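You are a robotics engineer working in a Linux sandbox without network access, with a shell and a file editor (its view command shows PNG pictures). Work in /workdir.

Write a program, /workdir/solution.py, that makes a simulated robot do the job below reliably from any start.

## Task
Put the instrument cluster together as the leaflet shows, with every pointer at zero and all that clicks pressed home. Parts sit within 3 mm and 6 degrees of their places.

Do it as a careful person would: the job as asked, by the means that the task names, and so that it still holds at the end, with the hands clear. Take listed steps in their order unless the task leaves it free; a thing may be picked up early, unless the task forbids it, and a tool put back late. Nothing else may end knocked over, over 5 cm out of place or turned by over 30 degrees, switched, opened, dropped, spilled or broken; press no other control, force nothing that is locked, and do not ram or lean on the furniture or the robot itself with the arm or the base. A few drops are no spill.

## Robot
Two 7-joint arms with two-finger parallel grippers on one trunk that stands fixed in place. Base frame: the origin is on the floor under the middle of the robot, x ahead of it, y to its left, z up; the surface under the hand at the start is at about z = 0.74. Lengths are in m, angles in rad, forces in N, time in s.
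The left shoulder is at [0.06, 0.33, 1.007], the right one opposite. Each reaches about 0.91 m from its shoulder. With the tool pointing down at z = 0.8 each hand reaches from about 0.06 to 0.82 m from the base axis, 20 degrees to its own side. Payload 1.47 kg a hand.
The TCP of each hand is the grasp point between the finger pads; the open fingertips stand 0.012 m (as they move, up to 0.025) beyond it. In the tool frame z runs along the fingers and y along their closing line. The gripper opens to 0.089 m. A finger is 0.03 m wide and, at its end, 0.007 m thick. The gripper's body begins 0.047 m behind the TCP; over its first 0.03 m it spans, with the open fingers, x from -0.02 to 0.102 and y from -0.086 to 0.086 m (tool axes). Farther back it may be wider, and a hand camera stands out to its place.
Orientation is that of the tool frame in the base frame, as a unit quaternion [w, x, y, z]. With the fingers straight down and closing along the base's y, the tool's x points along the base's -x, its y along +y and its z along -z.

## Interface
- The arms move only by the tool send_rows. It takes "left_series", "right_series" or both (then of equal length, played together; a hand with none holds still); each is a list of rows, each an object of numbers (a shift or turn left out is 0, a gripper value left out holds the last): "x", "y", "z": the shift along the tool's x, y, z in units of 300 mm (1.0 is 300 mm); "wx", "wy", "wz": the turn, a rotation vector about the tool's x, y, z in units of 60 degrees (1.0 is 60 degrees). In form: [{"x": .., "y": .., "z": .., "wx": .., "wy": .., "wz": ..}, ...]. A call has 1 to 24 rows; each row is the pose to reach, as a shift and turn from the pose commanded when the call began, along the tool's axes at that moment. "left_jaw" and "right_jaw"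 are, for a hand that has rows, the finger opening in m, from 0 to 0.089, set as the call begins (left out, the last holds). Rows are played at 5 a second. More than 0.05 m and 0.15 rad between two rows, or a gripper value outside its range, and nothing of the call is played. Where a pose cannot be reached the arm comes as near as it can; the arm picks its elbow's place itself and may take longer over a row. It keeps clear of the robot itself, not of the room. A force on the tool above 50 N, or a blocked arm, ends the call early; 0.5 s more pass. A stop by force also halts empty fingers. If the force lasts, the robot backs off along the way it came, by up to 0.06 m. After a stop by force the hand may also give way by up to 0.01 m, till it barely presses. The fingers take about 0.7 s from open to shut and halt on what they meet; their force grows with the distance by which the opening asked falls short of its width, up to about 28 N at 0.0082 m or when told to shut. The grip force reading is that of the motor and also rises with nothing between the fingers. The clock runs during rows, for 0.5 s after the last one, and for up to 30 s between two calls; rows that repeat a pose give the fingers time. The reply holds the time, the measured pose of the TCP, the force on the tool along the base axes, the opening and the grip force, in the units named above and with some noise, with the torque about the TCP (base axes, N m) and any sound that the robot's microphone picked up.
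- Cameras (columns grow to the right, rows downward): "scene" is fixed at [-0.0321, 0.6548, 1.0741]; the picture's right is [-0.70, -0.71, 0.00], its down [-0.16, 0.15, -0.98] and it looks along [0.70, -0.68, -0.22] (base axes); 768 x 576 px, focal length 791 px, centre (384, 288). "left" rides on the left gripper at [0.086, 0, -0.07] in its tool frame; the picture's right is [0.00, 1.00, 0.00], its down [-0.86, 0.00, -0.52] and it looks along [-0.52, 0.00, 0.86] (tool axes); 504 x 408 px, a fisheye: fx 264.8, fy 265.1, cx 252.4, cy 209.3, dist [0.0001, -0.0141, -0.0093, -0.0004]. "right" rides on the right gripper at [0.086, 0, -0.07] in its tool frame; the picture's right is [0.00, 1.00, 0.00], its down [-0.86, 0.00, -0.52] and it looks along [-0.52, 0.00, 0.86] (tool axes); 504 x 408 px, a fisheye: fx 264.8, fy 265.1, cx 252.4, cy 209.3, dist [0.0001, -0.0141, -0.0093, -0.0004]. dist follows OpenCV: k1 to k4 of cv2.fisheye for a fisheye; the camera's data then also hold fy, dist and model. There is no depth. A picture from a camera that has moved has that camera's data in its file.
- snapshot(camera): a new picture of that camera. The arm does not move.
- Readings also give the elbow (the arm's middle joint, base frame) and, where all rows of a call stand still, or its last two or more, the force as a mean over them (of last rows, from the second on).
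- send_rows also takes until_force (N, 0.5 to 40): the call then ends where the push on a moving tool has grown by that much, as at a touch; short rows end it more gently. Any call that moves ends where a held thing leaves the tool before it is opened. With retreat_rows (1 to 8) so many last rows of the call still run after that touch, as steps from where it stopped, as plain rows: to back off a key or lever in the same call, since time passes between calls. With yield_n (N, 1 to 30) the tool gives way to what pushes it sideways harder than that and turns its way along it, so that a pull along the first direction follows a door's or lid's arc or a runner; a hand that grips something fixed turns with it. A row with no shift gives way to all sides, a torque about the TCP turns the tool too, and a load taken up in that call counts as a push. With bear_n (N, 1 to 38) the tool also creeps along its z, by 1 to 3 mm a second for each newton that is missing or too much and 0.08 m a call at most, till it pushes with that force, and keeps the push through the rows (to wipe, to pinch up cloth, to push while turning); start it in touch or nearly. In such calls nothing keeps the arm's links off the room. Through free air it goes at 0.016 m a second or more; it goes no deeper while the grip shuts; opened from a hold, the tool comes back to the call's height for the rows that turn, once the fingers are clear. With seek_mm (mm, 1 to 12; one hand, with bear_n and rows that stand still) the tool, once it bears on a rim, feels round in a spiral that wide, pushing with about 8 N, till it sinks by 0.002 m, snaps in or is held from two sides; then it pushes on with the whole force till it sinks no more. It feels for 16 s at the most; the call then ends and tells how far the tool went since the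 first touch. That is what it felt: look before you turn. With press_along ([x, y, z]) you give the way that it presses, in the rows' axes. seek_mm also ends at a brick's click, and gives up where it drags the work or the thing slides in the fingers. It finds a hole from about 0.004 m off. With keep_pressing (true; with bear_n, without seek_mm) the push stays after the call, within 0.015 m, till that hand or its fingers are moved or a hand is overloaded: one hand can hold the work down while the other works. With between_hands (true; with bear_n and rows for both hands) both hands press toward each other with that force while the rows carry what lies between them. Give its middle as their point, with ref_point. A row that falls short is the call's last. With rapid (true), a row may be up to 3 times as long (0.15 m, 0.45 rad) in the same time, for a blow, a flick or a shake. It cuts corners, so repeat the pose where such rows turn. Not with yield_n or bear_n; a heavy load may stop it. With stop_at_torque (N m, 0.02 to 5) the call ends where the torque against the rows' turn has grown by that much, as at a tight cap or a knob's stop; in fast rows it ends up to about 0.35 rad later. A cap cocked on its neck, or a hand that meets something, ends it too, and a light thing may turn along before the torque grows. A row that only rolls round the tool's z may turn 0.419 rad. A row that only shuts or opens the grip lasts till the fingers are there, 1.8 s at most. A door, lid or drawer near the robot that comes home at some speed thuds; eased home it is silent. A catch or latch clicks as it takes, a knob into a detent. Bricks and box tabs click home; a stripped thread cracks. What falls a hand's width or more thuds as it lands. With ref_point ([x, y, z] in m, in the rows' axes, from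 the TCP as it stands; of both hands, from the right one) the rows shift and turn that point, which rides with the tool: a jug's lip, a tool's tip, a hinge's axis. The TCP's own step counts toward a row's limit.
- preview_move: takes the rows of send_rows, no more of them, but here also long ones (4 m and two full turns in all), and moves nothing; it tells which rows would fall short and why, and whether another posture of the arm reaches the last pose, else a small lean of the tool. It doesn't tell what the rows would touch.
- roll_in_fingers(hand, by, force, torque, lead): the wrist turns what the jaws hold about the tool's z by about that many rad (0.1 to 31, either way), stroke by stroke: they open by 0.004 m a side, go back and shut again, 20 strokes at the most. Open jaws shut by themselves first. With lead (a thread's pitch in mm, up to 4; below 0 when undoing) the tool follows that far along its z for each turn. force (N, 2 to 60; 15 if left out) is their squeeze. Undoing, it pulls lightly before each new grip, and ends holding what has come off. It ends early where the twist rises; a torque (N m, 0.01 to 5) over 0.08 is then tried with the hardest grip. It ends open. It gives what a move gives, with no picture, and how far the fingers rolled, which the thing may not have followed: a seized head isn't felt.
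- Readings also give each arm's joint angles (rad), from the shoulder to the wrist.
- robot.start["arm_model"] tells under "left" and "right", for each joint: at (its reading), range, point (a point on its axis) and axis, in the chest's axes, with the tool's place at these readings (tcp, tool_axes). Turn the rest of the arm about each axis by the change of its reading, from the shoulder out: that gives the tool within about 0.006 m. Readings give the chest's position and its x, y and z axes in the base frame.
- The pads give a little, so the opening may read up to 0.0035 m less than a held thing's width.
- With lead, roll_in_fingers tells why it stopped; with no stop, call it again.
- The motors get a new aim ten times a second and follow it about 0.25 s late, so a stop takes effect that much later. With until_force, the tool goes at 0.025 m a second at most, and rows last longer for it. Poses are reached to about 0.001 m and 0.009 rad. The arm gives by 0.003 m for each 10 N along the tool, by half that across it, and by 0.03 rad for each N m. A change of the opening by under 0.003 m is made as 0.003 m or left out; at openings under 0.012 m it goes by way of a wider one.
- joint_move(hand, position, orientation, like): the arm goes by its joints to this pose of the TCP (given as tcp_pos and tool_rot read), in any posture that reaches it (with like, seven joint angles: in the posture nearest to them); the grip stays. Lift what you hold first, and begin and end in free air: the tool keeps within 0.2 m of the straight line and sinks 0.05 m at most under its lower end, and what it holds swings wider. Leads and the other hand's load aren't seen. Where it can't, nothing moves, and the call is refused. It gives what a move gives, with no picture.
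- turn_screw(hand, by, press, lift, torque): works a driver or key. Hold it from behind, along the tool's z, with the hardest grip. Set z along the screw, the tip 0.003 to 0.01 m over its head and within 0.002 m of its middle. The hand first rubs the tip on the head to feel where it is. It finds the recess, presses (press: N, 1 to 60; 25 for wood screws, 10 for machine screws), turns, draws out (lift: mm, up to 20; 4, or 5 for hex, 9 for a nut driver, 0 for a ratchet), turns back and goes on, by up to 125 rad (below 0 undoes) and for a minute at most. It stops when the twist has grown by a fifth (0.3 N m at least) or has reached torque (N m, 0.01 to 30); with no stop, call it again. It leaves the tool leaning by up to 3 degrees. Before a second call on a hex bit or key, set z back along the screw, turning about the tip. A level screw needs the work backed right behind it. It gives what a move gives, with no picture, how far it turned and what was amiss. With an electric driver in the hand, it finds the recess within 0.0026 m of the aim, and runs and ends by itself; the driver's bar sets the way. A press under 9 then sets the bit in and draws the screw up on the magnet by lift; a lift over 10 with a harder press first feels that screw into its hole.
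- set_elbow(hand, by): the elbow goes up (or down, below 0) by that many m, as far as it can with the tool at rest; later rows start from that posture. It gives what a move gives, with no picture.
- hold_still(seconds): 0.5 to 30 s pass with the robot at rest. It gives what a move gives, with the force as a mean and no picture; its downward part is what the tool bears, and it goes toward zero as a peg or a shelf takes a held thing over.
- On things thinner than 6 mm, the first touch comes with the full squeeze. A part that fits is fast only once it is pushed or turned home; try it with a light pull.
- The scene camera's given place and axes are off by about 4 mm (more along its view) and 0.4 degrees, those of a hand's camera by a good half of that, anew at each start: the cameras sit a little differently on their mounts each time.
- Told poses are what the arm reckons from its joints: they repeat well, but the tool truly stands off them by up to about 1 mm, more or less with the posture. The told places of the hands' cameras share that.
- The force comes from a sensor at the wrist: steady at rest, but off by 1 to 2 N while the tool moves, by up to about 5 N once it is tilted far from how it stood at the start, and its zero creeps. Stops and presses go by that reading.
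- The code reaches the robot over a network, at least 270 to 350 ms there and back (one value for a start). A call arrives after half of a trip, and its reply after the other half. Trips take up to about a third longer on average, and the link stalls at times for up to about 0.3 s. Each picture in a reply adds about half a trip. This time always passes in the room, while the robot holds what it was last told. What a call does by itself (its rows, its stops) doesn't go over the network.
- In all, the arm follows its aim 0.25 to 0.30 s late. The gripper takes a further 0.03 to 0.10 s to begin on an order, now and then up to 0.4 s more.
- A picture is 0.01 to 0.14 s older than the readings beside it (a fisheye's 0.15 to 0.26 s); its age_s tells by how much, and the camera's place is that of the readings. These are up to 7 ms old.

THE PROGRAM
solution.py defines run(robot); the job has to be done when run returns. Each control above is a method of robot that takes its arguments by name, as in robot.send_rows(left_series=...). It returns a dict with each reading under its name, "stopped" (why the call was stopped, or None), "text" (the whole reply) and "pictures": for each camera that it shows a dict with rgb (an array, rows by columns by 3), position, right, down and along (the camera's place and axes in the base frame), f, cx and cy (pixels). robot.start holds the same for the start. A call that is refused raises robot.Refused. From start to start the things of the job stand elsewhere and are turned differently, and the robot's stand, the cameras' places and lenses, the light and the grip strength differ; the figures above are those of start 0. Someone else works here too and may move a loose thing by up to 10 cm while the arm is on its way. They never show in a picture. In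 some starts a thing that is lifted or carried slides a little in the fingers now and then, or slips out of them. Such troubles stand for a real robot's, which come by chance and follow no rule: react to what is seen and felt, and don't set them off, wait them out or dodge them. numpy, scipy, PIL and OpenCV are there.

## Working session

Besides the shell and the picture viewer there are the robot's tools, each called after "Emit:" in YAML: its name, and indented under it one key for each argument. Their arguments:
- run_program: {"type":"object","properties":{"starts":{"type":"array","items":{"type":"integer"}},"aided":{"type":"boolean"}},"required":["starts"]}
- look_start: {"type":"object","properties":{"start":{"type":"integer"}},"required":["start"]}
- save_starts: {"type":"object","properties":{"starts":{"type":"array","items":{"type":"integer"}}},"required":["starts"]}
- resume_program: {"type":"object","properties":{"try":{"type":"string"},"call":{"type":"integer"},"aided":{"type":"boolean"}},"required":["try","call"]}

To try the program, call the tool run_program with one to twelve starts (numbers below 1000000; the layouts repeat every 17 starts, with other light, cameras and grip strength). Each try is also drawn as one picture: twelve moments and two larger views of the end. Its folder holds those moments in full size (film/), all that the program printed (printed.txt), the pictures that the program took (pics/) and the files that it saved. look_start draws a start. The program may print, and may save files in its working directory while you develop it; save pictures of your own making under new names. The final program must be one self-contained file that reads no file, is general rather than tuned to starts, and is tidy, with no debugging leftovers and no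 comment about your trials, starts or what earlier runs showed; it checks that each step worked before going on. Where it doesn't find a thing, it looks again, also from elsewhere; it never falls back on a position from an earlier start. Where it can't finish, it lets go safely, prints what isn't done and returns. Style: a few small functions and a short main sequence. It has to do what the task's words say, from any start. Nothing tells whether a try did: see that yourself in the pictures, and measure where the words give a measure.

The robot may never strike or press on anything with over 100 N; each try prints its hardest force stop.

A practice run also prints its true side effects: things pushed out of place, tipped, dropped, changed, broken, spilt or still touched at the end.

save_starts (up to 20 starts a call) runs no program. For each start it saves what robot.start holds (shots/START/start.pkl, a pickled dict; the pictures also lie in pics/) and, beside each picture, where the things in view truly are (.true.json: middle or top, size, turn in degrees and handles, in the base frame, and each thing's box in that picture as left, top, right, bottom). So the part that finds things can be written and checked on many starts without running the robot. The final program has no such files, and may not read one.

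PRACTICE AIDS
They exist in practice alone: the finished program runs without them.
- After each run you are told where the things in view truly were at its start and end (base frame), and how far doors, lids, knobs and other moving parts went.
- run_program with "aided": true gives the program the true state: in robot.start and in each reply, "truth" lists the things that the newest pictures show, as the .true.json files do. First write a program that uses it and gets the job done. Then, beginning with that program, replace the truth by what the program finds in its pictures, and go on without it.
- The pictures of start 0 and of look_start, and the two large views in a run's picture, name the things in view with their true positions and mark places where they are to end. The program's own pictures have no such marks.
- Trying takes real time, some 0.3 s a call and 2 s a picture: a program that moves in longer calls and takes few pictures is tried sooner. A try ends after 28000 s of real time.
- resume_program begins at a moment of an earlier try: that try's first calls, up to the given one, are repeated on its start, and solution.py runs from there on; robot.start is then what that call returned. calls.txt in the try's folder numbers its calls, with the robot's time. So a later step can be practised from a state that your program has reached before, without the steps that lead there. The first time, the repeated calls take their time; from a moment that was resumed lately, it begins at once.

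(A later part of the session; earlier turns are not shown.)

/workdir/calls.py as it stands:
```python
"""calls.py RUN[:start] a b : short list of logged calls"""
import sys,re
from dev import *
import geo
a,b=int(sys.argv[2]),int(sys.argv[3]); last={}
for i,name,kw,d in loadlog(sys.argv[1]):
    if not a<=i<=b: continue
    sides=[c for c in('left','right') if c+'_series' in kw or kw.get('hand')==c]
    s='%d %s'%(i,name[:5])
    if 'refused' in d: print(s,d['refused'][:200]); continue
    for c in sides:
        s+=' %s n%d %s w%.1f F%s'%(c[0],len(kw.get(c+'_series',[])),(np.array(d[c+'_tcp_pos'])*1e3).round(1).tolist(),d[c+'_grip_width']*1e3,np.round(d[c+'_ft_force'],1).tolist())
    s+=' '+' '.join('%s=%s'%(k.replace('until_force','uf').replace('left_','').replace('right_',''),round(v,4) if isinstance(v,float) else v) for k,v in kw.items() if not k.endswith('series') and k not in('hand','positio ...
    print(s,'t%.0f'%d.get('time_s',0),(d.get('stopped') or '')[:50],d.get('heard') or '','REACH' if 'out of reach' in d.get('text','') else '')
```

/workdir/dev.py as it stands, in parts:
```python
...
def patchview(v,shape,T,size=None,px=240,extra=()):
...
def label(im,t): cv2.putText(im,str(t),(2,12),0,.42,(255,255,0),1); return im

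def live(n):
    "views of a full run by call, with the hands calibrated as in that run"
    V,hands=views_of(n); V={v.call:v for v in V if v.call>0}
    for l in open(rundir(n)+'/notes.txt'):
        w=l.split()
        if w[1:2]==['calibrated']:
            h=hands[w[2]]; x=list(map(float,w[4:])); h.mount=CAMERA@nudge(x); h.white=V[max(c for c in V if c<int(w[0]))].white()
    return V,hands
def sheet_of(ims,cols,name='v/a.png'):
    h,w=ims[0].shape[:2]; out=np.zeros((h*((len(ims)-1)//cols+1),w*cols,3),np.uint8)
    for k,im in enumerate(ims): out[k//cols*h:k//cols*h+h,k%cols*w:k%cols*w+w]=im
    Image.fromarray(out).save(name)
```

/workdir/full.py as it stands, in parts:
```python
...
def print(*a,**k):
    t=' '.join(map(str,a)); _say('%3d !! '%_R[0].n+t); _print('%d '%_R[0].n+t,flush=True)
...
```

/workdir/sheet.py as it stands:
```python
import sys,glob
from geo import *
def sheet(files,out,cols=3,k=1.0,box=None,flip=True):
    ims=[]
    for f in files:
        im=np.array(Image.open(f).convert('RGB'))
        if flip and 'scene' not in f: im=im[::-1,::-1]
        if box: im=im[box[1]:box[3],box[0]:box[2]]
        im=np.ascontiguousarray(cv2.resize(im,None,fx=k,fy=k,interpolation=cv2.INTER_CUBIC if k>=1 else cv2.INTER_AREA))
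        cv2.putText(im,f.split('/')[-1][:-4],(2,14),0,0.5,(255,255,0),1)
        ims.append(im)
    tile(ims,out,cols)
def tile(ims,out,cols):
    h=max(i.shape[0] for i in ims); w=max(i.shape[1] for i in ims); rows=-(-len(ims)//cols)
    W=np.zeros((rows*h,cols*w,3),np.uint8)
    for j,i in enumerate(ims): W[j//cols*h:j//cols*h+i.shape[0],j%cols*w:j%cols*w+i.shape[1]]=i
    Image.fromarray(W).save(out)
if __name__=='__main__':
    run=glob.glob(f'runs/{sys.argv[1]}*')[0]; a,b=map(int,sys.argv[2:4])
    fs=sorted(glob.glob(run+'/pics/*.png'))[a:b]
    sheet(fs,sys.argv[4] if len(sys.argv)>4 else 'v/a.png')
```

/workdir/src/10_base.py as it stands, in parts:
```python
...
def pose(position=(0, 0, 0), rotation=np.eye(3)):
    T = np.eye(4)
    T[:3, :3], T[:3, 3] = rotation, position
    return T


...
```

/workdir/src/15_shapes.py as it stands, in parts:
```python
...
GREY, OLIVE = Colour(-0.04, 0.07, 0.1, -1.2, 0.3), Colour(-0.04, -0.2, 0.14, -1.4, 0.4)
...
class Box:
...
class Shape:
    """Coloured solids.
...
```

```bash
cd /workdir; cat t51.py nt.sh; ./nt.sh 29 35 100 300 | cut -c1-150 | head -90
```

```text
from dev import *
def pics(run,calls,crop=None):
    V,hands=live(run)
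    return [label(cv2.resize(np.clip(255*(V[c].rgb/255)**.8,0,255).astype(np.uint8)[::-1,::-1],None,fx=1.3,fy=1.3,interpolation=cv2.INTER_CUBIC),'%s %d'%(run,c)) for c in calls]
if __name__=='__main__':
    ims=[]
    for a in sys.argv[1:]:
        r,c=a.split('/'); ims+=pics(r,list(map(int,c.split(','))))
    sheet_of(ims,min(3,len(ims)))
#!/bin/bash
# nt.sh RUN START FROM TO : notes between calls, without survey finds
awk -v a=$3 -v b=$4 '{c=($1=="==")?c:$1+0} c>=a && c<=b' /workdir/runs/$(printf %03d $1)_start$2/notes.txt | grep -v ' found ' | grep '^[ =0-9][ =0-9]' | grep -v '^  [ A-Za-z~]' | cut -c1-${5:-80}
100 still display 0.51 0.6 0 1.2 0 -0.1 0
107 rows left 0.00 614.6 406.4 875.2 164.9 179.9
116 hand-over display 0.90 -0.1 -0.2 -2.3 1.1 -1 0.7
125 plan right 1.66 474.9 19.6 791.9 180 180
126 !! display: the display slipped
== display (call 130, cpu 101)
158 plan None inf 481.8 -57.7 775.6 64.2 180
158 plan None inf 481.8 -57.7 775.6 64.2 180
164 inspect display 0.39 488.3 -50.3 758.2 152.3 90
164 plan left 56.96 491.4 -46.1 791.3 -118.2 165
168 still display 0.47 -0.3 -0.1 0 0 0.3 0
173 plan left 4.28 485.8 182.8 775.5 0 180
179 plan left 7.79 486.1 182.4 775.2 0.3 179.9
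185 inspect display 0.53 495 182.8 754.1 -90.2 89.9
185 plan left 7.83 485.6 182.7 775.7 -0.1 179.9
187 still display 0.46 0.5 0 1.1 0 -0.1 0
201 hand-over display 0.77 0 0.8 -1.6 4.4 -0.5 -0.1
210 plan right 1.34 474.5 19.6 791.7 0 180
213 in hand display 0.90 0.2 -0.1 0.4 0 0 -1.1
213 remeasure circuit board 0.76 0.7 0.2 0.3 0 0 0
216 touch display 3.59 474.5 22 791.4 -1.2 180
219 over  4.00 -0.2 0.6 4 0 0 0
222 over  4.10 -0.4 0.4 4.1 0 0 0
225 over  3.90 0 0.4 3.9 0 0 0
228 over  4.00 -0.3 -0.6 4 0 0 0
231 over  4.00 -0.2 -0.7 4 0 0 0.3
234 over  4.10 0.2 0.6 4.1 0 0 -0.1
237 over  4.10 0.8 0.1 4.1 0 0 -0.1
240 over  3.80 0.6 0.2 3.8 0 0 0.3
243 over  3.80 -0.1 -0.2 3.8 0 -0.1 -0.1
246 over  3.80 -0.5 0.2 3.8 -0.1 -0.1 -0.1
249 over  3.80 0.8 -0.1 3.8 0 0 0.3
252 over  4.10 1 -0.7 4.1 0 0 -0.1
255 over  4.00 -1.1 -0.3 4 0 0 -0.1
258 over  4.00 0.2 -0.2 4 0 0 0.3
261 over  4.20 0.3 1.2 4.2 0 0 -0.3
264 over  4.00 -1.2 0.6 4 0 0 0.2
267 over  3.80 -0.2 -1 3.8 0 0 -0.3
270 over  3.80 0.1 -1 3.8 0 0 0.2
273 over  4.00 -0.7 0.9 4 0 0 0.2
276 over  3.90 0.1 0.9 3.9 0 0 -0.3
279 over  4.00 1.4 1.3 4 0 0 0.2
282 over  3.90 -0.6 -0.1 3.9 0 0 -0.3
285 over  3.80 0.7 0.8 3.8 0.1 0 0.2
288 over  4.00 -1.3 -0.8 4 0.1 0 -0.3
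288 !! display: the display did not go in
== display (call 298, cpu 173)
```

```bash
cd /workdir; cat dev.py
```

```text
"""offline helpers: exec the sources, rebuild views from logs"""
import glob,sys,types
import numpy as np
from PIL import Image
import geo
from geo import loadlog,withrgb,rundir
from sheet import tile
np.set_printoptions(suppress=True,precision=3,linewidth=200)
for _f in sorted(glob.glob('/workdir/src/*.py')): exec(compile(open(_f).read(),_f,'exec'))
def note(*a): pass
class FakeHand:
    def __init__(s,side): s.side=side; s.mount=CAMERA; s.width=88.9; s.white=None
def toldpose(d,c):
    w,x,y,z=d[c+'_tool_rot']; return pose(d[c+'_tcp_pos'],Rotation.from_quat([x,y,z,w]).as_matrix())
def views_of(n,hands=None):
    hands=hands or {c:FakeHand(c) for c in('left','right')}; out=[]
    for i,name,kw,d in loadlog(n):
        for c in hands:
            if c+'_grip_width' in d: hands[c].width=d[c+'_grip_width']*1e3; hands[c].pose=toldpose(d,c)
            if c in d['pictures'] and 'file' in d['pictures'][c]:
                v=View(withrgb(d['pictures'][c]),hands[c]); v.call=i; v.side=c; v.truth=d.get('truth'); out.append(v)
    return out,hands
def at(x,y,z,yaw=-90): return pose((x,y,z))@turn(z=yaw)
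def show(T): return np.r_[T[:3,3]*1e3,heading(T),np.degrees(np.arccos(np.clip(T[2,2],-1,1)))].round(2)
def overlay(v,items,k=3,crop=None,gamma=0.75):
    im=cv2.resize((255*(v.rgb/255)**gamma).astype(np.uint8),None,fx=k,fy=k,interpolation=cv2.INTER_CUBIC); px=[]
    for j,(shape,T) in enumerate(items):
        C=inv(v.camera)@T; E=shape.edges(inv(C)[:3,3]); P=apply(C,E[:,:3]); ok=v.shows(P)
        for u,o in zip(v.project(P),ok):
            cv2.circle(im,(int((u[0]+.5)*k),int((u[1]+.5)*k)),1,[(255,0,0),(255,255,0),(0,255,255),(255,0,255)][j%4] if o else (90,90,255),-1)
        px.append(v.project(P).mean(0))
    if crop:
        im=np.pad(im,((crop,crop),(crop,crop),(0,0))); c=np.clip((px[0]*k).astype(int),0,[504*k,408*k])+crop; im=im[c[1]-crop//2:c[1]+crop//2,c[0]-crop//2:c[0]+crop//2]
    return np.ascontiguousarray(im[::-1,::-1])
import pickle
def survey(n):
    d=glob.glob('/workdir/runs/01[67]_start%d'%n)[0]; f=open(d+'/log.pkl','rb'); hands={c:FakeHand(c) for c in('left','right')}; V=[]; truth={}
    while True:
        try: i,name,kw,r=pickle.load(f)
        except EOFError: break
        for t in r.get('truth') or []: truth[(t['name'],tuple(t['centre']))]=t
        for c in hands:
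            if c+'_grip_width' in r: hands[c].pose=toldpose(r,c)
            if c in r['pictures']:
                p=dict(r['pictures'][c]); p['rgb']=np.array(Image.open(d+'/lp/'+p['key']).convert('RGB')); v=View(p,hands[c]); v.call=i; v.side=c; V.append(v)
    return V,hands,list(truth.values())
def named(truth,word): return [t for t in truth if word in t['name']]
def zoomed(v,P,size=40,px=200):
    g=(np.arange(px)+.5)*size/px-size/2
    W=np.array(P)+np.stack(np.broadcast_arrays(-g[:,None],-g[None,:],0),-1)*MM
    return np.clip(sample(v.rgb,v.project(apply(inv(v.camera),W)),cv2.INTER_CUBIC),0,255).astype(np.uint8)
def best_view(V,P):
    def cost(v):
        c=apply(inv(v.camera),np.array([P])); return np.linalg.norm(c)/max(unit(c)[0,2],.1)+(0 if v.shows(c)[0] else 9)
    return min(V,key=cost)

def off(A,B):
    D=inv(A)@B; return np.r_[D[:3,3]*1e3,np.degrees(rotvec(D))].round(2)
def truepose(t,shape):
    return pose(t['centre'])@turn(z=t['yaw'])@pose(-shape.middle)
def _ready(n):
    "survey views of a layout with calibrated, white balanced hands"
    V,hands,T=survey(n); V=[v for v in V if v.call>0]; H=truepose(named(T,'housing')[0],HOUSING)
    for c,h in hands.items():
        W=[v for v in V if v.side==c]; h.white=W[-2].white(); P=[Part(HOUSING,H),Part(CIRCUIT,H@shift(0,150,-16.4))]; h.share=calibrate(h,W[-2:],P); h.housing=P[0].pose; h.circuit=P[1].pose
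    return V,hands,T,H

def ready(n):
    import os
    V,hands,T=survey(n); V=[v for v in V if v.call>0]; T=[t for t in T if 'yaw' in t]; H=truepose(named(T,'housing')[0],HOUSING); f='/workdir/v/cal%d.pkl'%n
    if not os.path.exists(f):
        _,h2,_,_=_ready(n); pickle.dump({c:h.__dict__ for c,h in h2.items()},open(f,'wb'))
    for c,d in pickle.load(open(f,'rb')).items(): hands[c].__dict__.update(d)
    return V,hands,T,H
def patchview(v,shape,T,size=None,px=240,extra=()):
    "a zoomed view with the outline of the painted shape"
    c=apply(inv(v.camera)@T,shape.middle); half=size or shape.radius/MM+6
    across=unit(np.cross((0,1,0),c)); F=pose(c,np.transpose([-across,-np.cross(unit(c),across),unit(c)])); st=np.linspace(-half,half,px); P=apply(F,grid(st,st))
    im=np.clip(255*(np.maximum(sample(v.rgb,v.project(P),cv2.INTER_CUBIC),0)/255)**.8,0,255).astype(np.uint8)
    for k,(sh,W) in enumerate([(shape,T),*extra]):
        I=inv(W)@v.camera; d,paint=sh.cast(I[:3,3],unit(P)@I[:3,:3].T)
        e=(paint!=np.roll(paint,1,0))|(paint!=np.roll(paint,1,1)); im[e]=[(255,0,0),(255,255,0),(0,255,255)][k%3]
    return im
def label(im,t): cv2.putText(im,str(t),(2,12),0,.42,(255,255,0),1); return im

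def live(n):
    "views of a full run by call, with the hands calibrated as in that run"
    V,hands=views_of(n); V={v.call:v for v in V if v.call>0}
    for l in open(rundir(n)+'/notes.txt'):
        w=l.split()
        if w[1:2]==['calibrated']:
            h=hands[w[2]]; x=list(map(float,w[4:])); h.mount=CAMERA@nudge(x); h.white=V[max(c for c in V if c<int(w[0]))].white()
    return V,hands
def sheet_of(ims,cols,name='v/a.png'):
    h,w=ims[0].shape[:2]; out=np.zeros((h*((len(ims)-1)//cols+1),w*cols,3),np.uint8)
    for k,im in enumerate(ims): out[k//cols*h:k//cols*h+h,k%cols*w:k%cols*w+w]=im
    Image.fromarray(out).save(name)
```

```bash
cd /workdir; python3 t51.py 29:35/115,116,201,213 29:25/`grep -m1 hand-over runs/029_start25/notes.txt | awk '{print $1}'`,`grep -m1 'in hand display' runs/029_start25/notes.txt | awk '{print $1}'`; python3 calls.py 29:35 114 127 | cut -c1-260
```

```text
114 snaps camera=right t0   
115 send_ r n5 [497.9, 142.2, 908.9] w41.1 F[-1.8, 0.4, 0.5] jaw=0.041 t218   
116 snaps camera=right t0   
117 send_ r n3 [533.8, 162.6, 897.4] w41.1 F[-1.8, 0.3, 0.6]  t220   
118 send_ r n4 [533.7, 169.7, 886.4] w41.1 F[-2.0, 0.6, 0.5] uf=4 t222   
119 send_ r n3 [533.4, 170.5, 883.3] w41.1 F[-1.9, 0.4, 1.0] uf=4 t223   
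120 send_ r n5 [532.9, 174.5, 876.5] w41.1 F[-1.9, 0.3, 0.8] uf=3 t225   
121 send_ r n2 [533.2, 174.2, 876.9] w34.1 F[-1.7, -0.2, 1.9] jaw=0.0 t227   
122 send_ l n2 [533.3, 205.9, 849.2] w42.9 F[-0.7, 0.0, -2.3] jaw=0.0431 t228   
123 send_ l n5 [532.9, 258.1, 879.3] w42.9 F[0.0, -0.7, -0.5]  t230   
124 joint l n0 [392.5, 500.2, 944.7] w42.9 F[0.3, -0.6, -0.2]  t233   
125 send_ l n2 [394.3, 499.4, 944.5] w42.9 F[0.3, -0.5, -0.3]  t234   
126 joint r n0 [474.4, 23.8, 874.4] w0.0 F[0.0, 0.2, 0.4]  t240 stopped (right hand): the held thing left the tool  
127 send_ l n2 [394.2, 499.4, 944.5] w42.9 F[0.3, -0.7, -0.2]  t241   Traceback (most recent call last):
  File "/workdir/t51.py", line 8, in <module>
    r,c=a.split('/'); ims+=pics(r,list(map(int,c.split(','))))
                           ~~~~^^^^^^^^^^^^^^^^^^^^^^^^^^^^^^^
  File "/workdir/t51.py", line 4, in pics
    return [label(cv2.resize(np.clip(255*(V[c].rgb/255)**.8,0,255).astype(np.uint8)[::-1,::-1],None,fx=1.3,fy=1.3,interpolation=cv2.INTER_CUBIC),'%s %d'%(run,c)) for c in calls]
                                          ~^^^
KeyError: 115
```

```bash
cd /workdir; ./nt.sh 29 25 60 130 | cut -c1-100 | head -30; python3 t51.py 29:35/114,116,201,213 29:25/`grep -m1 hand-over runs/029_start25/notes.txt | awk '{print $1}'`,`grep -m1 'in hand display' runs/029_start25/notes.txt | awk '{print $1}'`
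```

```text
 62 inspect circuit board 0.85 602.5 -31.1 759.8 -89.9 0.3
 62 plan right 1.25 608.5 17.1 786.5 0.1 179.7
 64 still circuit board 0.72 -0.2 0.3 0.2 0 0 -0.1
 71 in hand circuit board 0.78 0 -0.2 0.2 -0.2 -0.1 0
 74 in hand circuit board 0.91 -0.1 0 0.1 0 -0.1 -0.1
 76 in hand circuit board 0.83 0 0 0 0 0.2 0.1
 79 over  0.30 0.4 0.5 0.4 0 -0.1 0
 85 lies circuit board 0.81 0.5 0.4 -0.8 -0.1 -0.3 0
== display (call 85, cpu 99)
 85 plan left 2.20 361.7 342.6 774.9 55 180
 85 plan left 2.20 361.7 342.6 774.9 55 180
 94 inspect display 0.78 367.2 349.3 755.6 -35.3 90
 94 plan left 2.20 361.8 341.6 777 54.4 180
 96 still display 0.57 0.7 0 1.2 0 -0.1 0
103 rows left 0.00 362.1 343.3 875.2 54.4 179.9
111 hand-over display 0.63 -0.7 6.7 -3.3 9.2 2.3 1.1
120 plan right 1.79 425.8 -31.5 790.7 180 180
123 in hand display 0.34 0.4 0 0.3 0 0 0.5
123 remeasure circuit board 0.93 0.3 0.9 0.4 0 0 0
126 touch display -0.37 427.8 -34.8 794.2 -179.4 179.9
129 over  4.40 0 0 4.4 -0.1 0 0.1
```

View /workdir/v/a.png

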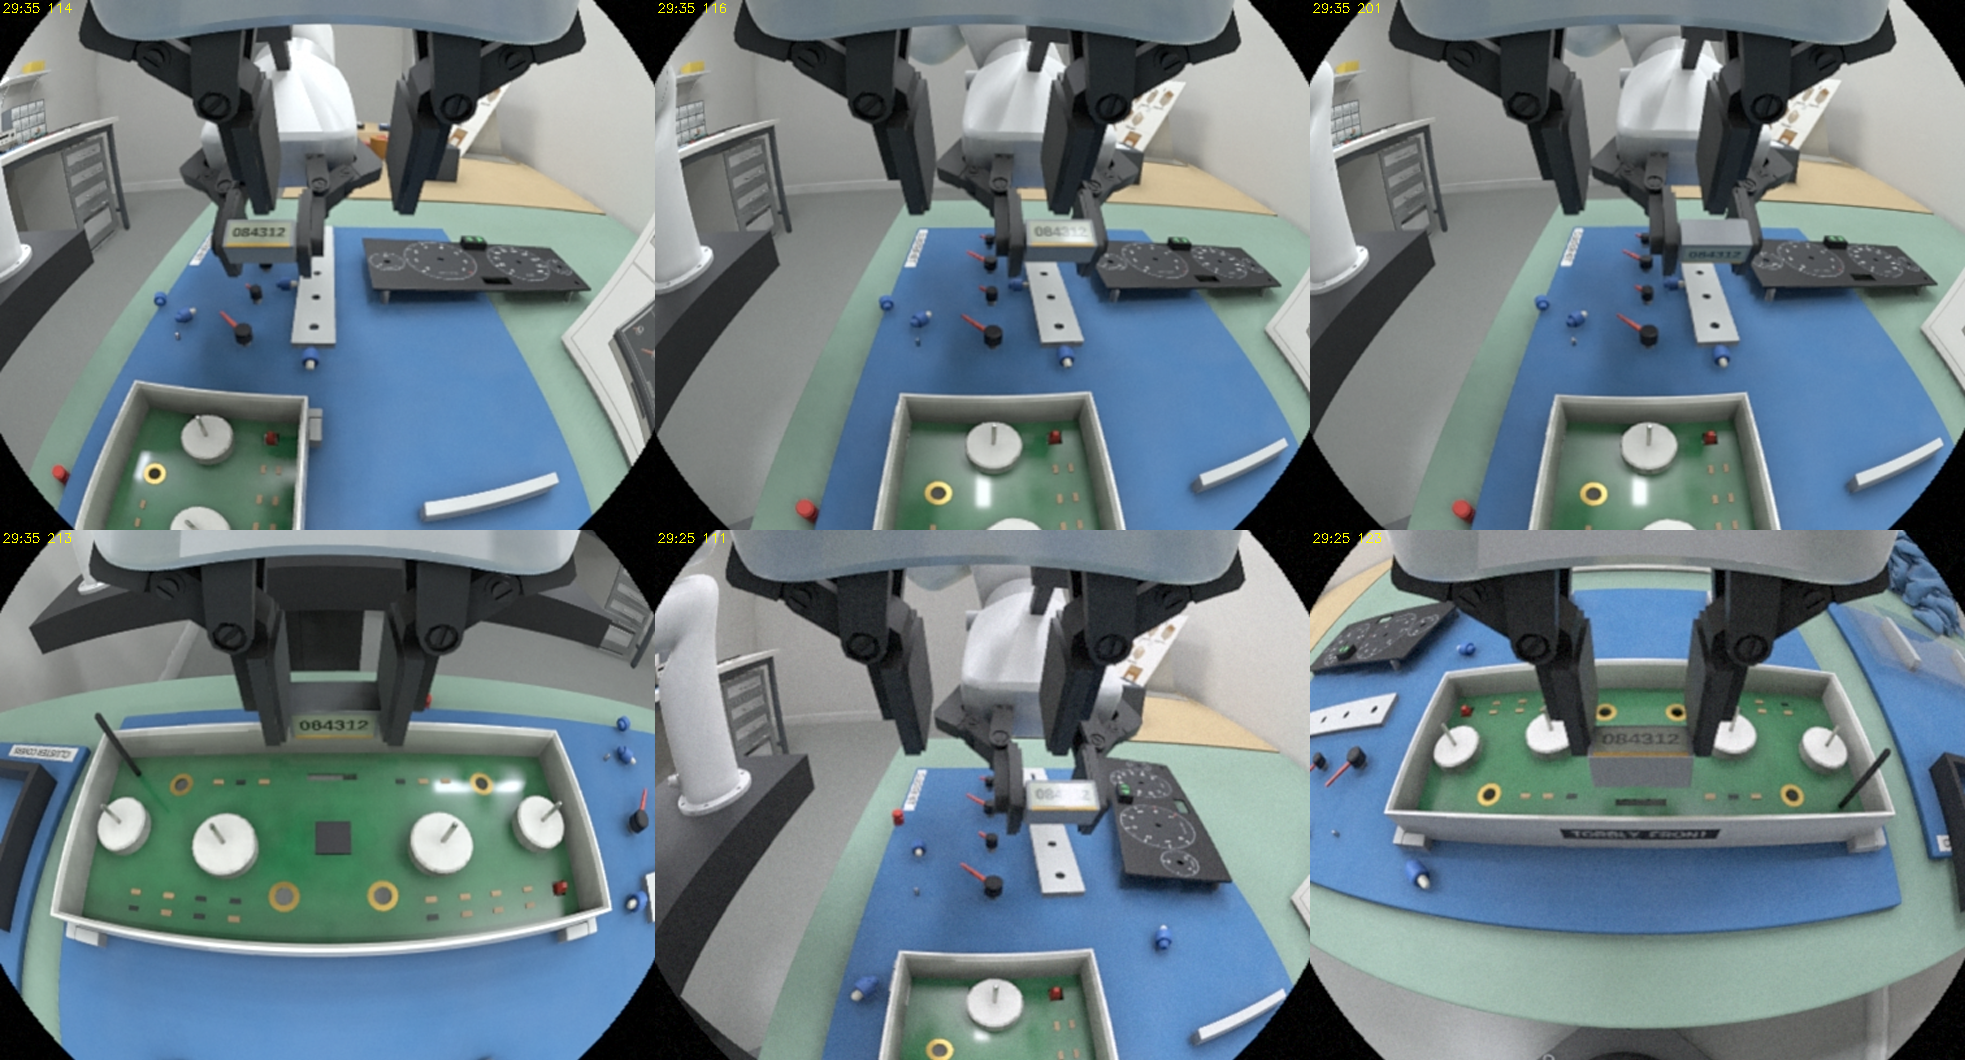

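```bash
cd /workdir; grep -h -A14 '"name": "[^"]*display' shots/0/pics/*left.true.json | tr -d ' \n' | cut -c1-400; echo; cat > t62.py <<'E'
from dev import *
ims=[]
def pose_of(l):
    w=l.split(); x=list(map(float,w[-5:])); return x
for run,calls in (('29:25',(92,94,96,109,111,123)),('29:35',(162,164,168,183,185,187))):
    V,hands=live(run); print(run,[c for c in V if 85<c<215])
    for c in calls:
        c=max(k for k in V if k<=c); v=V[c]
        T=[t for t in v.truth if 'display' in t['name'] and 'centre' in t]
        if not T: print(c,'none'); continue
        t=T[0]; print(c,{k:t[k] for k in t if k not in('name','box')})
        im=patchview(v,Shape('x',[Box((-.2,.2),(-.2,.2),(-.2,.2),GREY)]),pose(t['centre']),size=32,px=320)
        ims.append(label(im,'%s %d'%(run,c)))
sheet_of(ims,6)
E
python3 t62.py
```

```text
{"time_s":0.0,"things":[{"name":"clustercircuitboard","centre":[0.653,-0.08,0.786],"size":[0.248,0.096,0.052],"yaw":-90.0,"tilt":0,"foot_top_z":[0.76,0.812],"box":[62,228,187,273]},{"name":"dialplate","centre":[0.653,0.205,0.763],"size":[0.248,0.096,0.03],"yaw":-90.0,"tilt":0,"foot_top_z":[0.748,0.778],"box":[200,228,345,276]},{"name":"bluediallamp","centre":[0.532,0.091,0.754],"size":[0.012,0.012

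29:25 [92, 94, 96, 109, 111, 123, 210, 214]
92 {'centre': [0.37, 0.354, 0.756], 'size': [0.034, 0.016, 0.02], 'yaw': 145.0, 'tilt': 90, 'foot_top_z': [0.748, 0.764]}
94 {'centre': [0.37, 0.354, 0.756], 'size': [0.034, 0.016, 0.02], 'yaw': 145.0, 'tilt': 90, 'foot_top_z': [0.748, 0.764]}
96 {'centre': [0.37, 0.354, 0.756], 'size': [0.034, 0.016, 0.02], 'yaw': 145.0, 'tilt': 90, 'foot_top_z': [0.748, 0.764]}
109 {'centre': [0.481, 0.133, 0.849], 'size': [0.034, 0.016, 0.02], 'yaw': 0.0, 'tilt': 30, 'foot_top_z': [0.836, 0.862]}
111 {'centre': [0.482, 0.133, 0.849], 'size': [0.034, 0.016, 0.02], 'yaw': 0.0, 'tilt': 30, 'foot_top_z': [0.836, 0.862]}
123 {'centre': [0.411, -0.03, 0.805], 'size': [0.034, 0.016, 0.02], 'yaw': -91.0, 'tilt': 9, 'foot_top_z': [0.793, 0.816]}
29:35 [87, 89, 96, 98, 100, 114, 116, 132, 136, 142, 146, 150, 154, 158, 162, 164, 168, 183, 185, 187, 199, 201, 213]
162 {'centre': [0.49, -0.049, 0.768], 'size': [0.034, 0.016, 0.02], 'yaw': 152.0, 'tilt': 180, 'foot_top_z': [0.758, 0.777]}
164 {'centre': [0.49, -0.049, 0.768], 'size': [0.034, 0.016, 0.02], 'yaw': 152.0, 'tilt': 180, 'foot_top_z': [0.758, 0.777]}
168 {'centre': [0.49, -0.049, 0.768], 'size': [0.034, 0.016, 0.02], 'yaw': 152.0, 'tilt': 180, 'foot_top_z': [0.758, 0.777]}
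183 {'centre': [0.503, 0.182, 0.758], 'size': [0.034, 0.016, 0.02], 'yaw': 90.0, 'tilt': 180, 'foot_top_z': [0.748, 0.768]}
185 {'centre': [0.503, 0.182, 0.758], 'size': [0.034, 0.016, 0.02], 'yaw': 90.0, 'tilt': 180, 'foot_top_z': [0.748, 0.768]}
187 {'centre': [0.503, 0.182, 0.758], 'size': [0.034, 0.016, 0.02], 'yaw': 90.0, 'tilt': 180, 'foot_top_z': [0.748, 0.768]}
```

View /workdir/v/a.png

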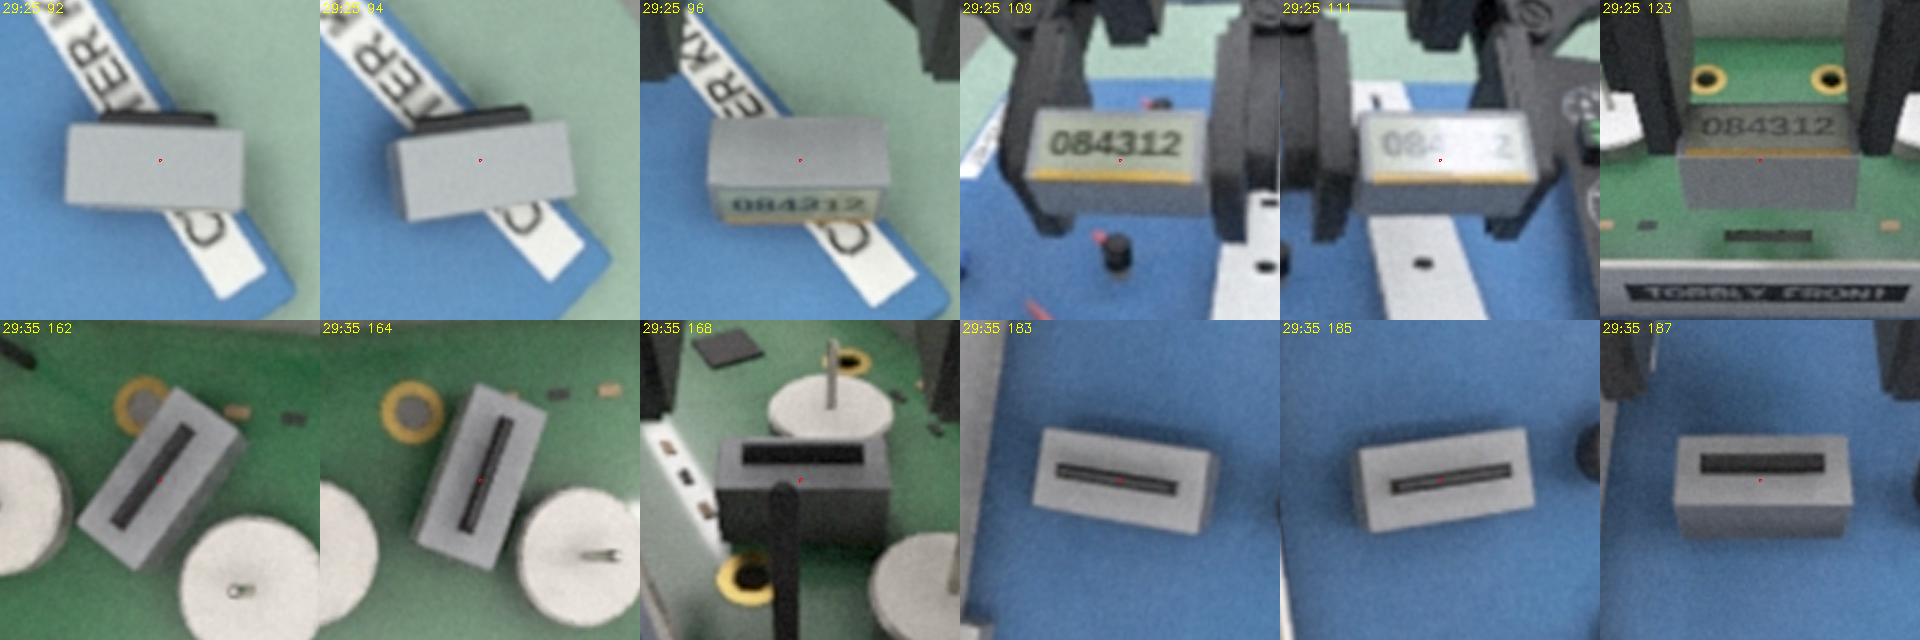

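```bash
cd /workdir; ls runs | cut -d_ -f1 | uniq -c | tail -12; grep -h '!!' runs/02[5-9]*/notes.txt | sed 's/^ *[0-9]* !! //' | sort | uniq -c | sort -rn | head -40; cat > t63.py <<'E'
import glob,pickle
for d in sorted(glob.glob('runs/02[0-9]_*')):
    try: f=open(d+'/log.pkl','rb')
    except: continue
    n=0
    while True:
        try: i,name,kw,r=pickle.load(f)
        except Exception: break
        n=i
        if 'left the tool' in (r.get('text') or ''): print(d,i,name)
E
python3 t63.py
```

```text
      1 018
      1 019
      2 020
      2 021
      3 022
      3 023
      4 024
      4 025
      8 026
      8 027
     12 028
     12 029
     20 The cluster is put together.
     14 Not done: lamp, dial plate, pointer, pointer, pointer, pointer, hood, lens, catches of the lens, button
      9 lamp: there is no way in for the lamp
      9 lamp: no lamp is to be seen
      6 lamp: the lamp did not click
      5 lamp: the lamp cannot be reached
      5 lamp: the fingers missed the lamp
      4 lamp: the lamp does not keep its place
      3 lens: a pose is out of reach
      3 lamp: the fingers met something at the lamp
      3 lamp: a pose is out of reach
      3 display: the display did not go in
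      3 display: the display cannot be reached
      3 catches of the lens: the lens did not click twice
      2 lamp: the lamp is no longer there
      2 lamp: the lamp did not go in
      2 lamp: the lamp could not be taken
      2 lamp: the dial plate cannot be reached
      2 lamp: it found no way there; nothing moved
      2 display: the display slipped
      2 display: the display could not be stood up
      2 dial plate: the dial plate does not lie right
      2 cpu 202
      2 cpu 184
      2 cpu 171
      2 cpu 170
      2 cpu 154
      2 cpu 123
      2 button: the button did not go in
      2 button: no button is to be seen
      2 Not done: lamp, lamp, dial plate, pointer, pointer, pointer, pointer, hood, lens, catches of the lens, button
      2 Not done: display, lamp, lamp, lamp, lamp, dial plate, pointer, pointer, pointer, pointer, hood, lens, catches of the lens, button
      2 Not done: button
      1 the arm did not get through
      1 pointer: there was no click
      1 pointer: the short pointer is no longer there
      1 pointer: the short pointer did not go in
      1 lens: the lens is not between the hands
      1 lamp: the lamp left the fingers
      1 cpu 83
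runs/022_start7 204 joint_move
runs/022_start7 299 joint_move
runs/023_start0 348 send_rows
runs/026_start1 221 send_rows
runs/028_start16 620 send_rows
runs/029_start35 126 joint_move
```

```bash
cd /workdir; for a in "22:7 202 205" "22:7 297 300" "26:1 218 222" "28:16 616 622"; do echo $a; python3 calls.py $a | cut -c1-150; done; grep -l 'display slipped' runs/02*/notes.txt; ./nt.sh 28 16 590 640; ./nt.sh 29 28 590 900 | head -60
```

```text
22:7 202 205
202 send_ l n3 [441.5, 406.7, 786.2] w6.8 F[-0.4, 0.1, 0.0]  t417   
203 send_ l n3 [440.2, 406.0, 899.3] w6.8 F[-0.2, 0.2, -0.2]  t418   
204 joint l n0 [442.3, 382.0, 892.3] w0.0 F[0.7, -0.8, -0.1]  t420 stopped (left hand): the held thing left the tool; thud 
205 send_ l n2 [442.5, 383.6, 900.5] w0.0 F[-0.2, -0.2, 0.2]  t421   
22:7 297 300
297 send_ l n3 [556.9, 143.4, 793.2] w6.8 F[-0.6, 0.1, -0.2]  t612   
298 send_ l n3 [556.9, 143.8, 899.7] w6.8 F[-0.4, 0.1, -0.1]  t613   
299 joint l n0 [542.1, 144.0, 891.6] w0.0 F[-1.2, 0.6, 0.0]  t614 stopped (left hand): the held thing left the tool; thud 
300 send_ l n2 [543.6, 142.9, 900.4] w0.0 F[-0.4, 0.1, -0.1]  t616   
26:1 218 222
218 send_ l n3 [607.3, 207.5, 792.3] w15.3 F[0.1, 0.3, 0.2] uf=4 t482   
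219 send_ l n3 [606.4, 207.3, 788.7] w15.3 F[-0.1, 0.4, -0.2] uf=4 t483   
220 send_ l n9 [605.5, 208.0, 775.0] w15.3 F[0.1, 0.5, -0.1] uf=4 t486   
221 send_ l n2 [605.4, 208.0, 775.1] w0.0 F[0.1, 0.4, -0.1] jaw=0.0 t487 stopped in row 2 (left hand): the held thing left   
222 send_ l n2 [605.5, 207.9, 775.1] w15.0 F[0.3, 0.4, -0.1] jaw=0.0153 t489   
28:16 616 622
616 send_ l n8 [452.5, -133.4, 813.3] w0.0 F[0.1, -0.4, 0.3] uf=2.0 t1094 stopped in row 6 (left hand): the force on the too  
617 send_ l n16 [452.3, -133.1, 812.2] w0.0 F[-0.7, 0.4, 1.5] uf=22 t1098 stopped in row 14 (left hand): the force on the to snap 
618 send_ l n2 [451.6, -133.9, 812.2] w0.0 F[0.1, 0.1, 1.7]  t1099   
619 send_ l n2 [452.0, -133.7, 812.2] w10.8 F[-0.5, 0.2, -1.0] jaw=0.008 t1101   
620 send_ l n4 [452.9, -134.5, 839.2] w7.1 F[0.1, -0.3, -0.5]  t1102 stopped in row 3 (left hand): the held thing left   
621 send_ l n2 [452.9, -134.8, 839.0] w30.0 F[-0.3, -0.3, -0.8] jaw=0.03 t1104   
622 snaps camera=left t0   
runs/028_start4/notes.txt
runs/029_start35/notes.txt
595 in hand short pointer 0.40 -0.4 0 0 0 0 -0.8
595 remeasure dial plate 0.53 0.7 0.7 0.8 0 0 -0.2
595 spindle  0.00 -0.1 -0.1 4.5 0 0 0
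598 touch short pointer -0.53 449.4 -137.8 813.4 -45.9 179.9
601 over  3.20 -0.1 -0.1 3.2 -0.1 0 0
604 needle short pointer 0.54 0.5 -1 0.1 0 0 -9.6
612 needle short pointer 0.62 0.3 -1 0 0 0 -2
612 plan left 1.25 452.4 -134 813.2 -45.1 180
616 top  0.06 452.4 -134 813.2 -45.1 180
622 needle short pointer 0.59 -0.8 -0.2 -0.2 0 0 -2.5
== hood (call 622, cpu 199)
622 plan right 1.25 397.2 -455 783.6 -72 179.6
631 remeasure housing 0.86 0.5 0.2 0 0 0 0
631 plan right 1.25 397.2 -455 783.6 -72 179.6
637 inspect hood 0.81 445.9 -438 769.4 -72 0.2
637 plan right 1.25 397 -454 783.3 108 179.8
591 in hand hood 0.91 0 0 0.3 0.1 0 0
594 over  0.98 -0.9 0.2 0.8 -0.2 0 0.1
602 lies hood 0.99 0.4 -0.6 -1.3 -0.2 -0.3 0.2
== lens (call 602, cpu 115)
610 remeasure hood 0.95 -0.1 0.5 0.1 0 0 0.1
618 remeasure hood 1.00 0.4 -0.3 -0.4 0 0 -0.1
624 inspect lens 0.61 662.9 -286.5 767 -90.1 0
631 still lens 0.16 0 0 0 0 0 0
634 carry 0.1 0.95 662.8 -286.2 767 -91.9 0
635 carry -0.1 2.73 663 -286.2 767 -92 0
636 carry -0.2 3.81 663.4 -286.6 767 -92.3 0
637 carry -0.3 4.31 663.2 -286.1 781.3 -92.2 0
638 carry -0.3 4.67 663.7 -286.4 822 -92.3 0
639 carry -0.2 4.21 636.4 -236.2 821.4 -91.8 0
640 carry -0.1 4.54 609.9 -185 822.1 -91.4 0
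641 carry -0.3 5.23 583 -134.5 822.2 -91.2 0
642 carry -0.2 4.93 556.4 -82.7 822 -90.7 0
643 carry -0.2 4.55 528.5 -32.2 821.8 -90.4 0
644 carry -0.2 5.06 503.1 19.1 822.7 -90 0
645 carry -0.1 5.14 502.2 18.5 814.9 -89.9 0
646 carry -0.3 4.92 502.1 19.2 811 -90.1 0
647 lens down 0.00 -0.3 0 1.2 0 0 0.1
== catches of the lens (call 648, cpu 117)
657 top  1.86 502.3 19 822.3 0 180
== button (call 661, cpu 117)
661 plan left 2.34 741.9 226.4 770 0 180
670 inspect button 0.79 733.6 226.2 748.5 0 0
670 plan left 2.34 741.6 226.2 766.4 0 180
672 still button 0.66 1.1 0.2 0 0 0 0
677 plan left 1.25 466.1 -95.4 831 -90.3 180
681 in hand button 0.46 1.5 0 0.1 0 0 0
681 remeasure dial plate 0.74 -0.4 0.3 0.1 0 0 0.7
684 touch button 3.65 463.7 -94.6 834.6 -89.5 180
687 over  -2.50 -0.1 -0.5 -2.5 0 0 0.1
691 plan left 1.25 467.7 -87.4 838.4 -89.5 180
695 top  -3.18 467.7 -87.4 838.4 -89.5 180
701 !! button: the button did not click
== button (call 705, cpu 118)
839 !! button: no button is to be seen
== button (call 841, cpu 137)
```

```bash
cd /workdir; ./nt.sh 29 24 84 135; ./nt.sh 28 7 84 135; grep display runs/029_start24/notes.txt | grep found; cat > t62.py <<'E'
from dev import *
ims=[]
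for a in sys.argv[1:]:
    word,run,calls=a.split('/')
    V,hands=live(run)
    for c in map(int,calls.split(',')):
        c=max(k for k in V if k<=c); v=V[c]
        T=[t for t in v.truth if word in t['name'] and 'centre' in t]
        if not T: print(c,'none'); continue
        t=T[0]; print(c,{k:t[k] for k in t if k not in('name','box','size')})
        im=patchview(v,Shape('x',[Box((-.2,.2),(-.2,.2),(-.2,.2),GREY)]),pose(t['centre']),size=32,px=320)
        ims.append(label(im,'%s %d'%(run,c)))
sheet_of(ims,min(6,len(ims)))
E
python3 t62.py display/29:24/92,94 button/29:28/668,670,672,681
```

```text
 89 lies circuit board 0.79 0 0 -0.3 -0.2 -0.2 -0.1
== display (call 89, cpu 98)
 89 plan None inf 478.8 345.3 767.4 161 180
 89 plan None inf 478.8 345.3 767.4 161 180
 98 inspect display 0.57 468.7 347.2 750.4 66.4 90
 98 plan None inf 477 342.9 768.5 156.5 180
 98 !! display: the display cannot be reached
== display (call 102, cpu 100)
132 plan None inf 479 345.2 767.4 161.3 180
132 plan None inf 479 345.2 767.4 161.3 180
 52 found display 0.60 469.8 348.4 747.5 71 90
 52 found display 0.49 493 -219.8 755.4 -3.5 90
 52 found display 0.48 413.2 -219.8 755.4 -176.1 90
 52 found display 0.48 357.8 -384.9 747.4 99.8 90
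132 found display 0.60 470 348.3 747.5 71.3 90
132 found display 0.51 493 -219.8 755.4 176 90
132 found display 0.45 357.8 -384.4 747.4 99.2 90
132 found display 0.44 412.4 -220.4 755.4 -176.7 90
132 found display 0.44 514.9 39.1 755.3 -87 90
172 found display 0.61 469.7 348.7 747.6 -109.1 90
172 found display 0.49 493.5 -221.5 755.4 1.2 90
172 found display 0.47 357.9 -385 747.4 100 90
172 found display 0.46 411.8 -205.5 755.4 -176 90
89 {'centre': [0.465, 0.349, 0.754], 'yaw': -112.0, 'tilt': 97, 'foot_top_z': [0.74, 0.769]}
89 {'centre': [0.465, 0.349, 0.754], 'yaw': -112.0, 'tilt': 97, 'foot_top_z': [0.74, 0.769]}
668 {'centre': [0.734, 0.226, 0.746], 'yaw': 169.0, 'tilt': 0, 'foot_top_z': [0.74, 0.753]}
670 {'centre': [0.734, 0.226, 0.746], 'yaw': 169.0, 'tilt': 0, 'foot_top_z': [0.74, 0.753]}
672 {'centre': [0.734, 0.226, 0.746], 'yaw': 169.0, 'tilt': 0, 'foot_top_z': [0.74, 0.753]}
681 {'centre': [0.466, -0.086, 0.846], 'yaw': 78.0, 'tilt': 0, 'foot_top_z': [0.839, 0.852]}awk: fatal: cannot open file `/workdir/runs/028_start7/notes.txt' for reading: No such file or directory
```

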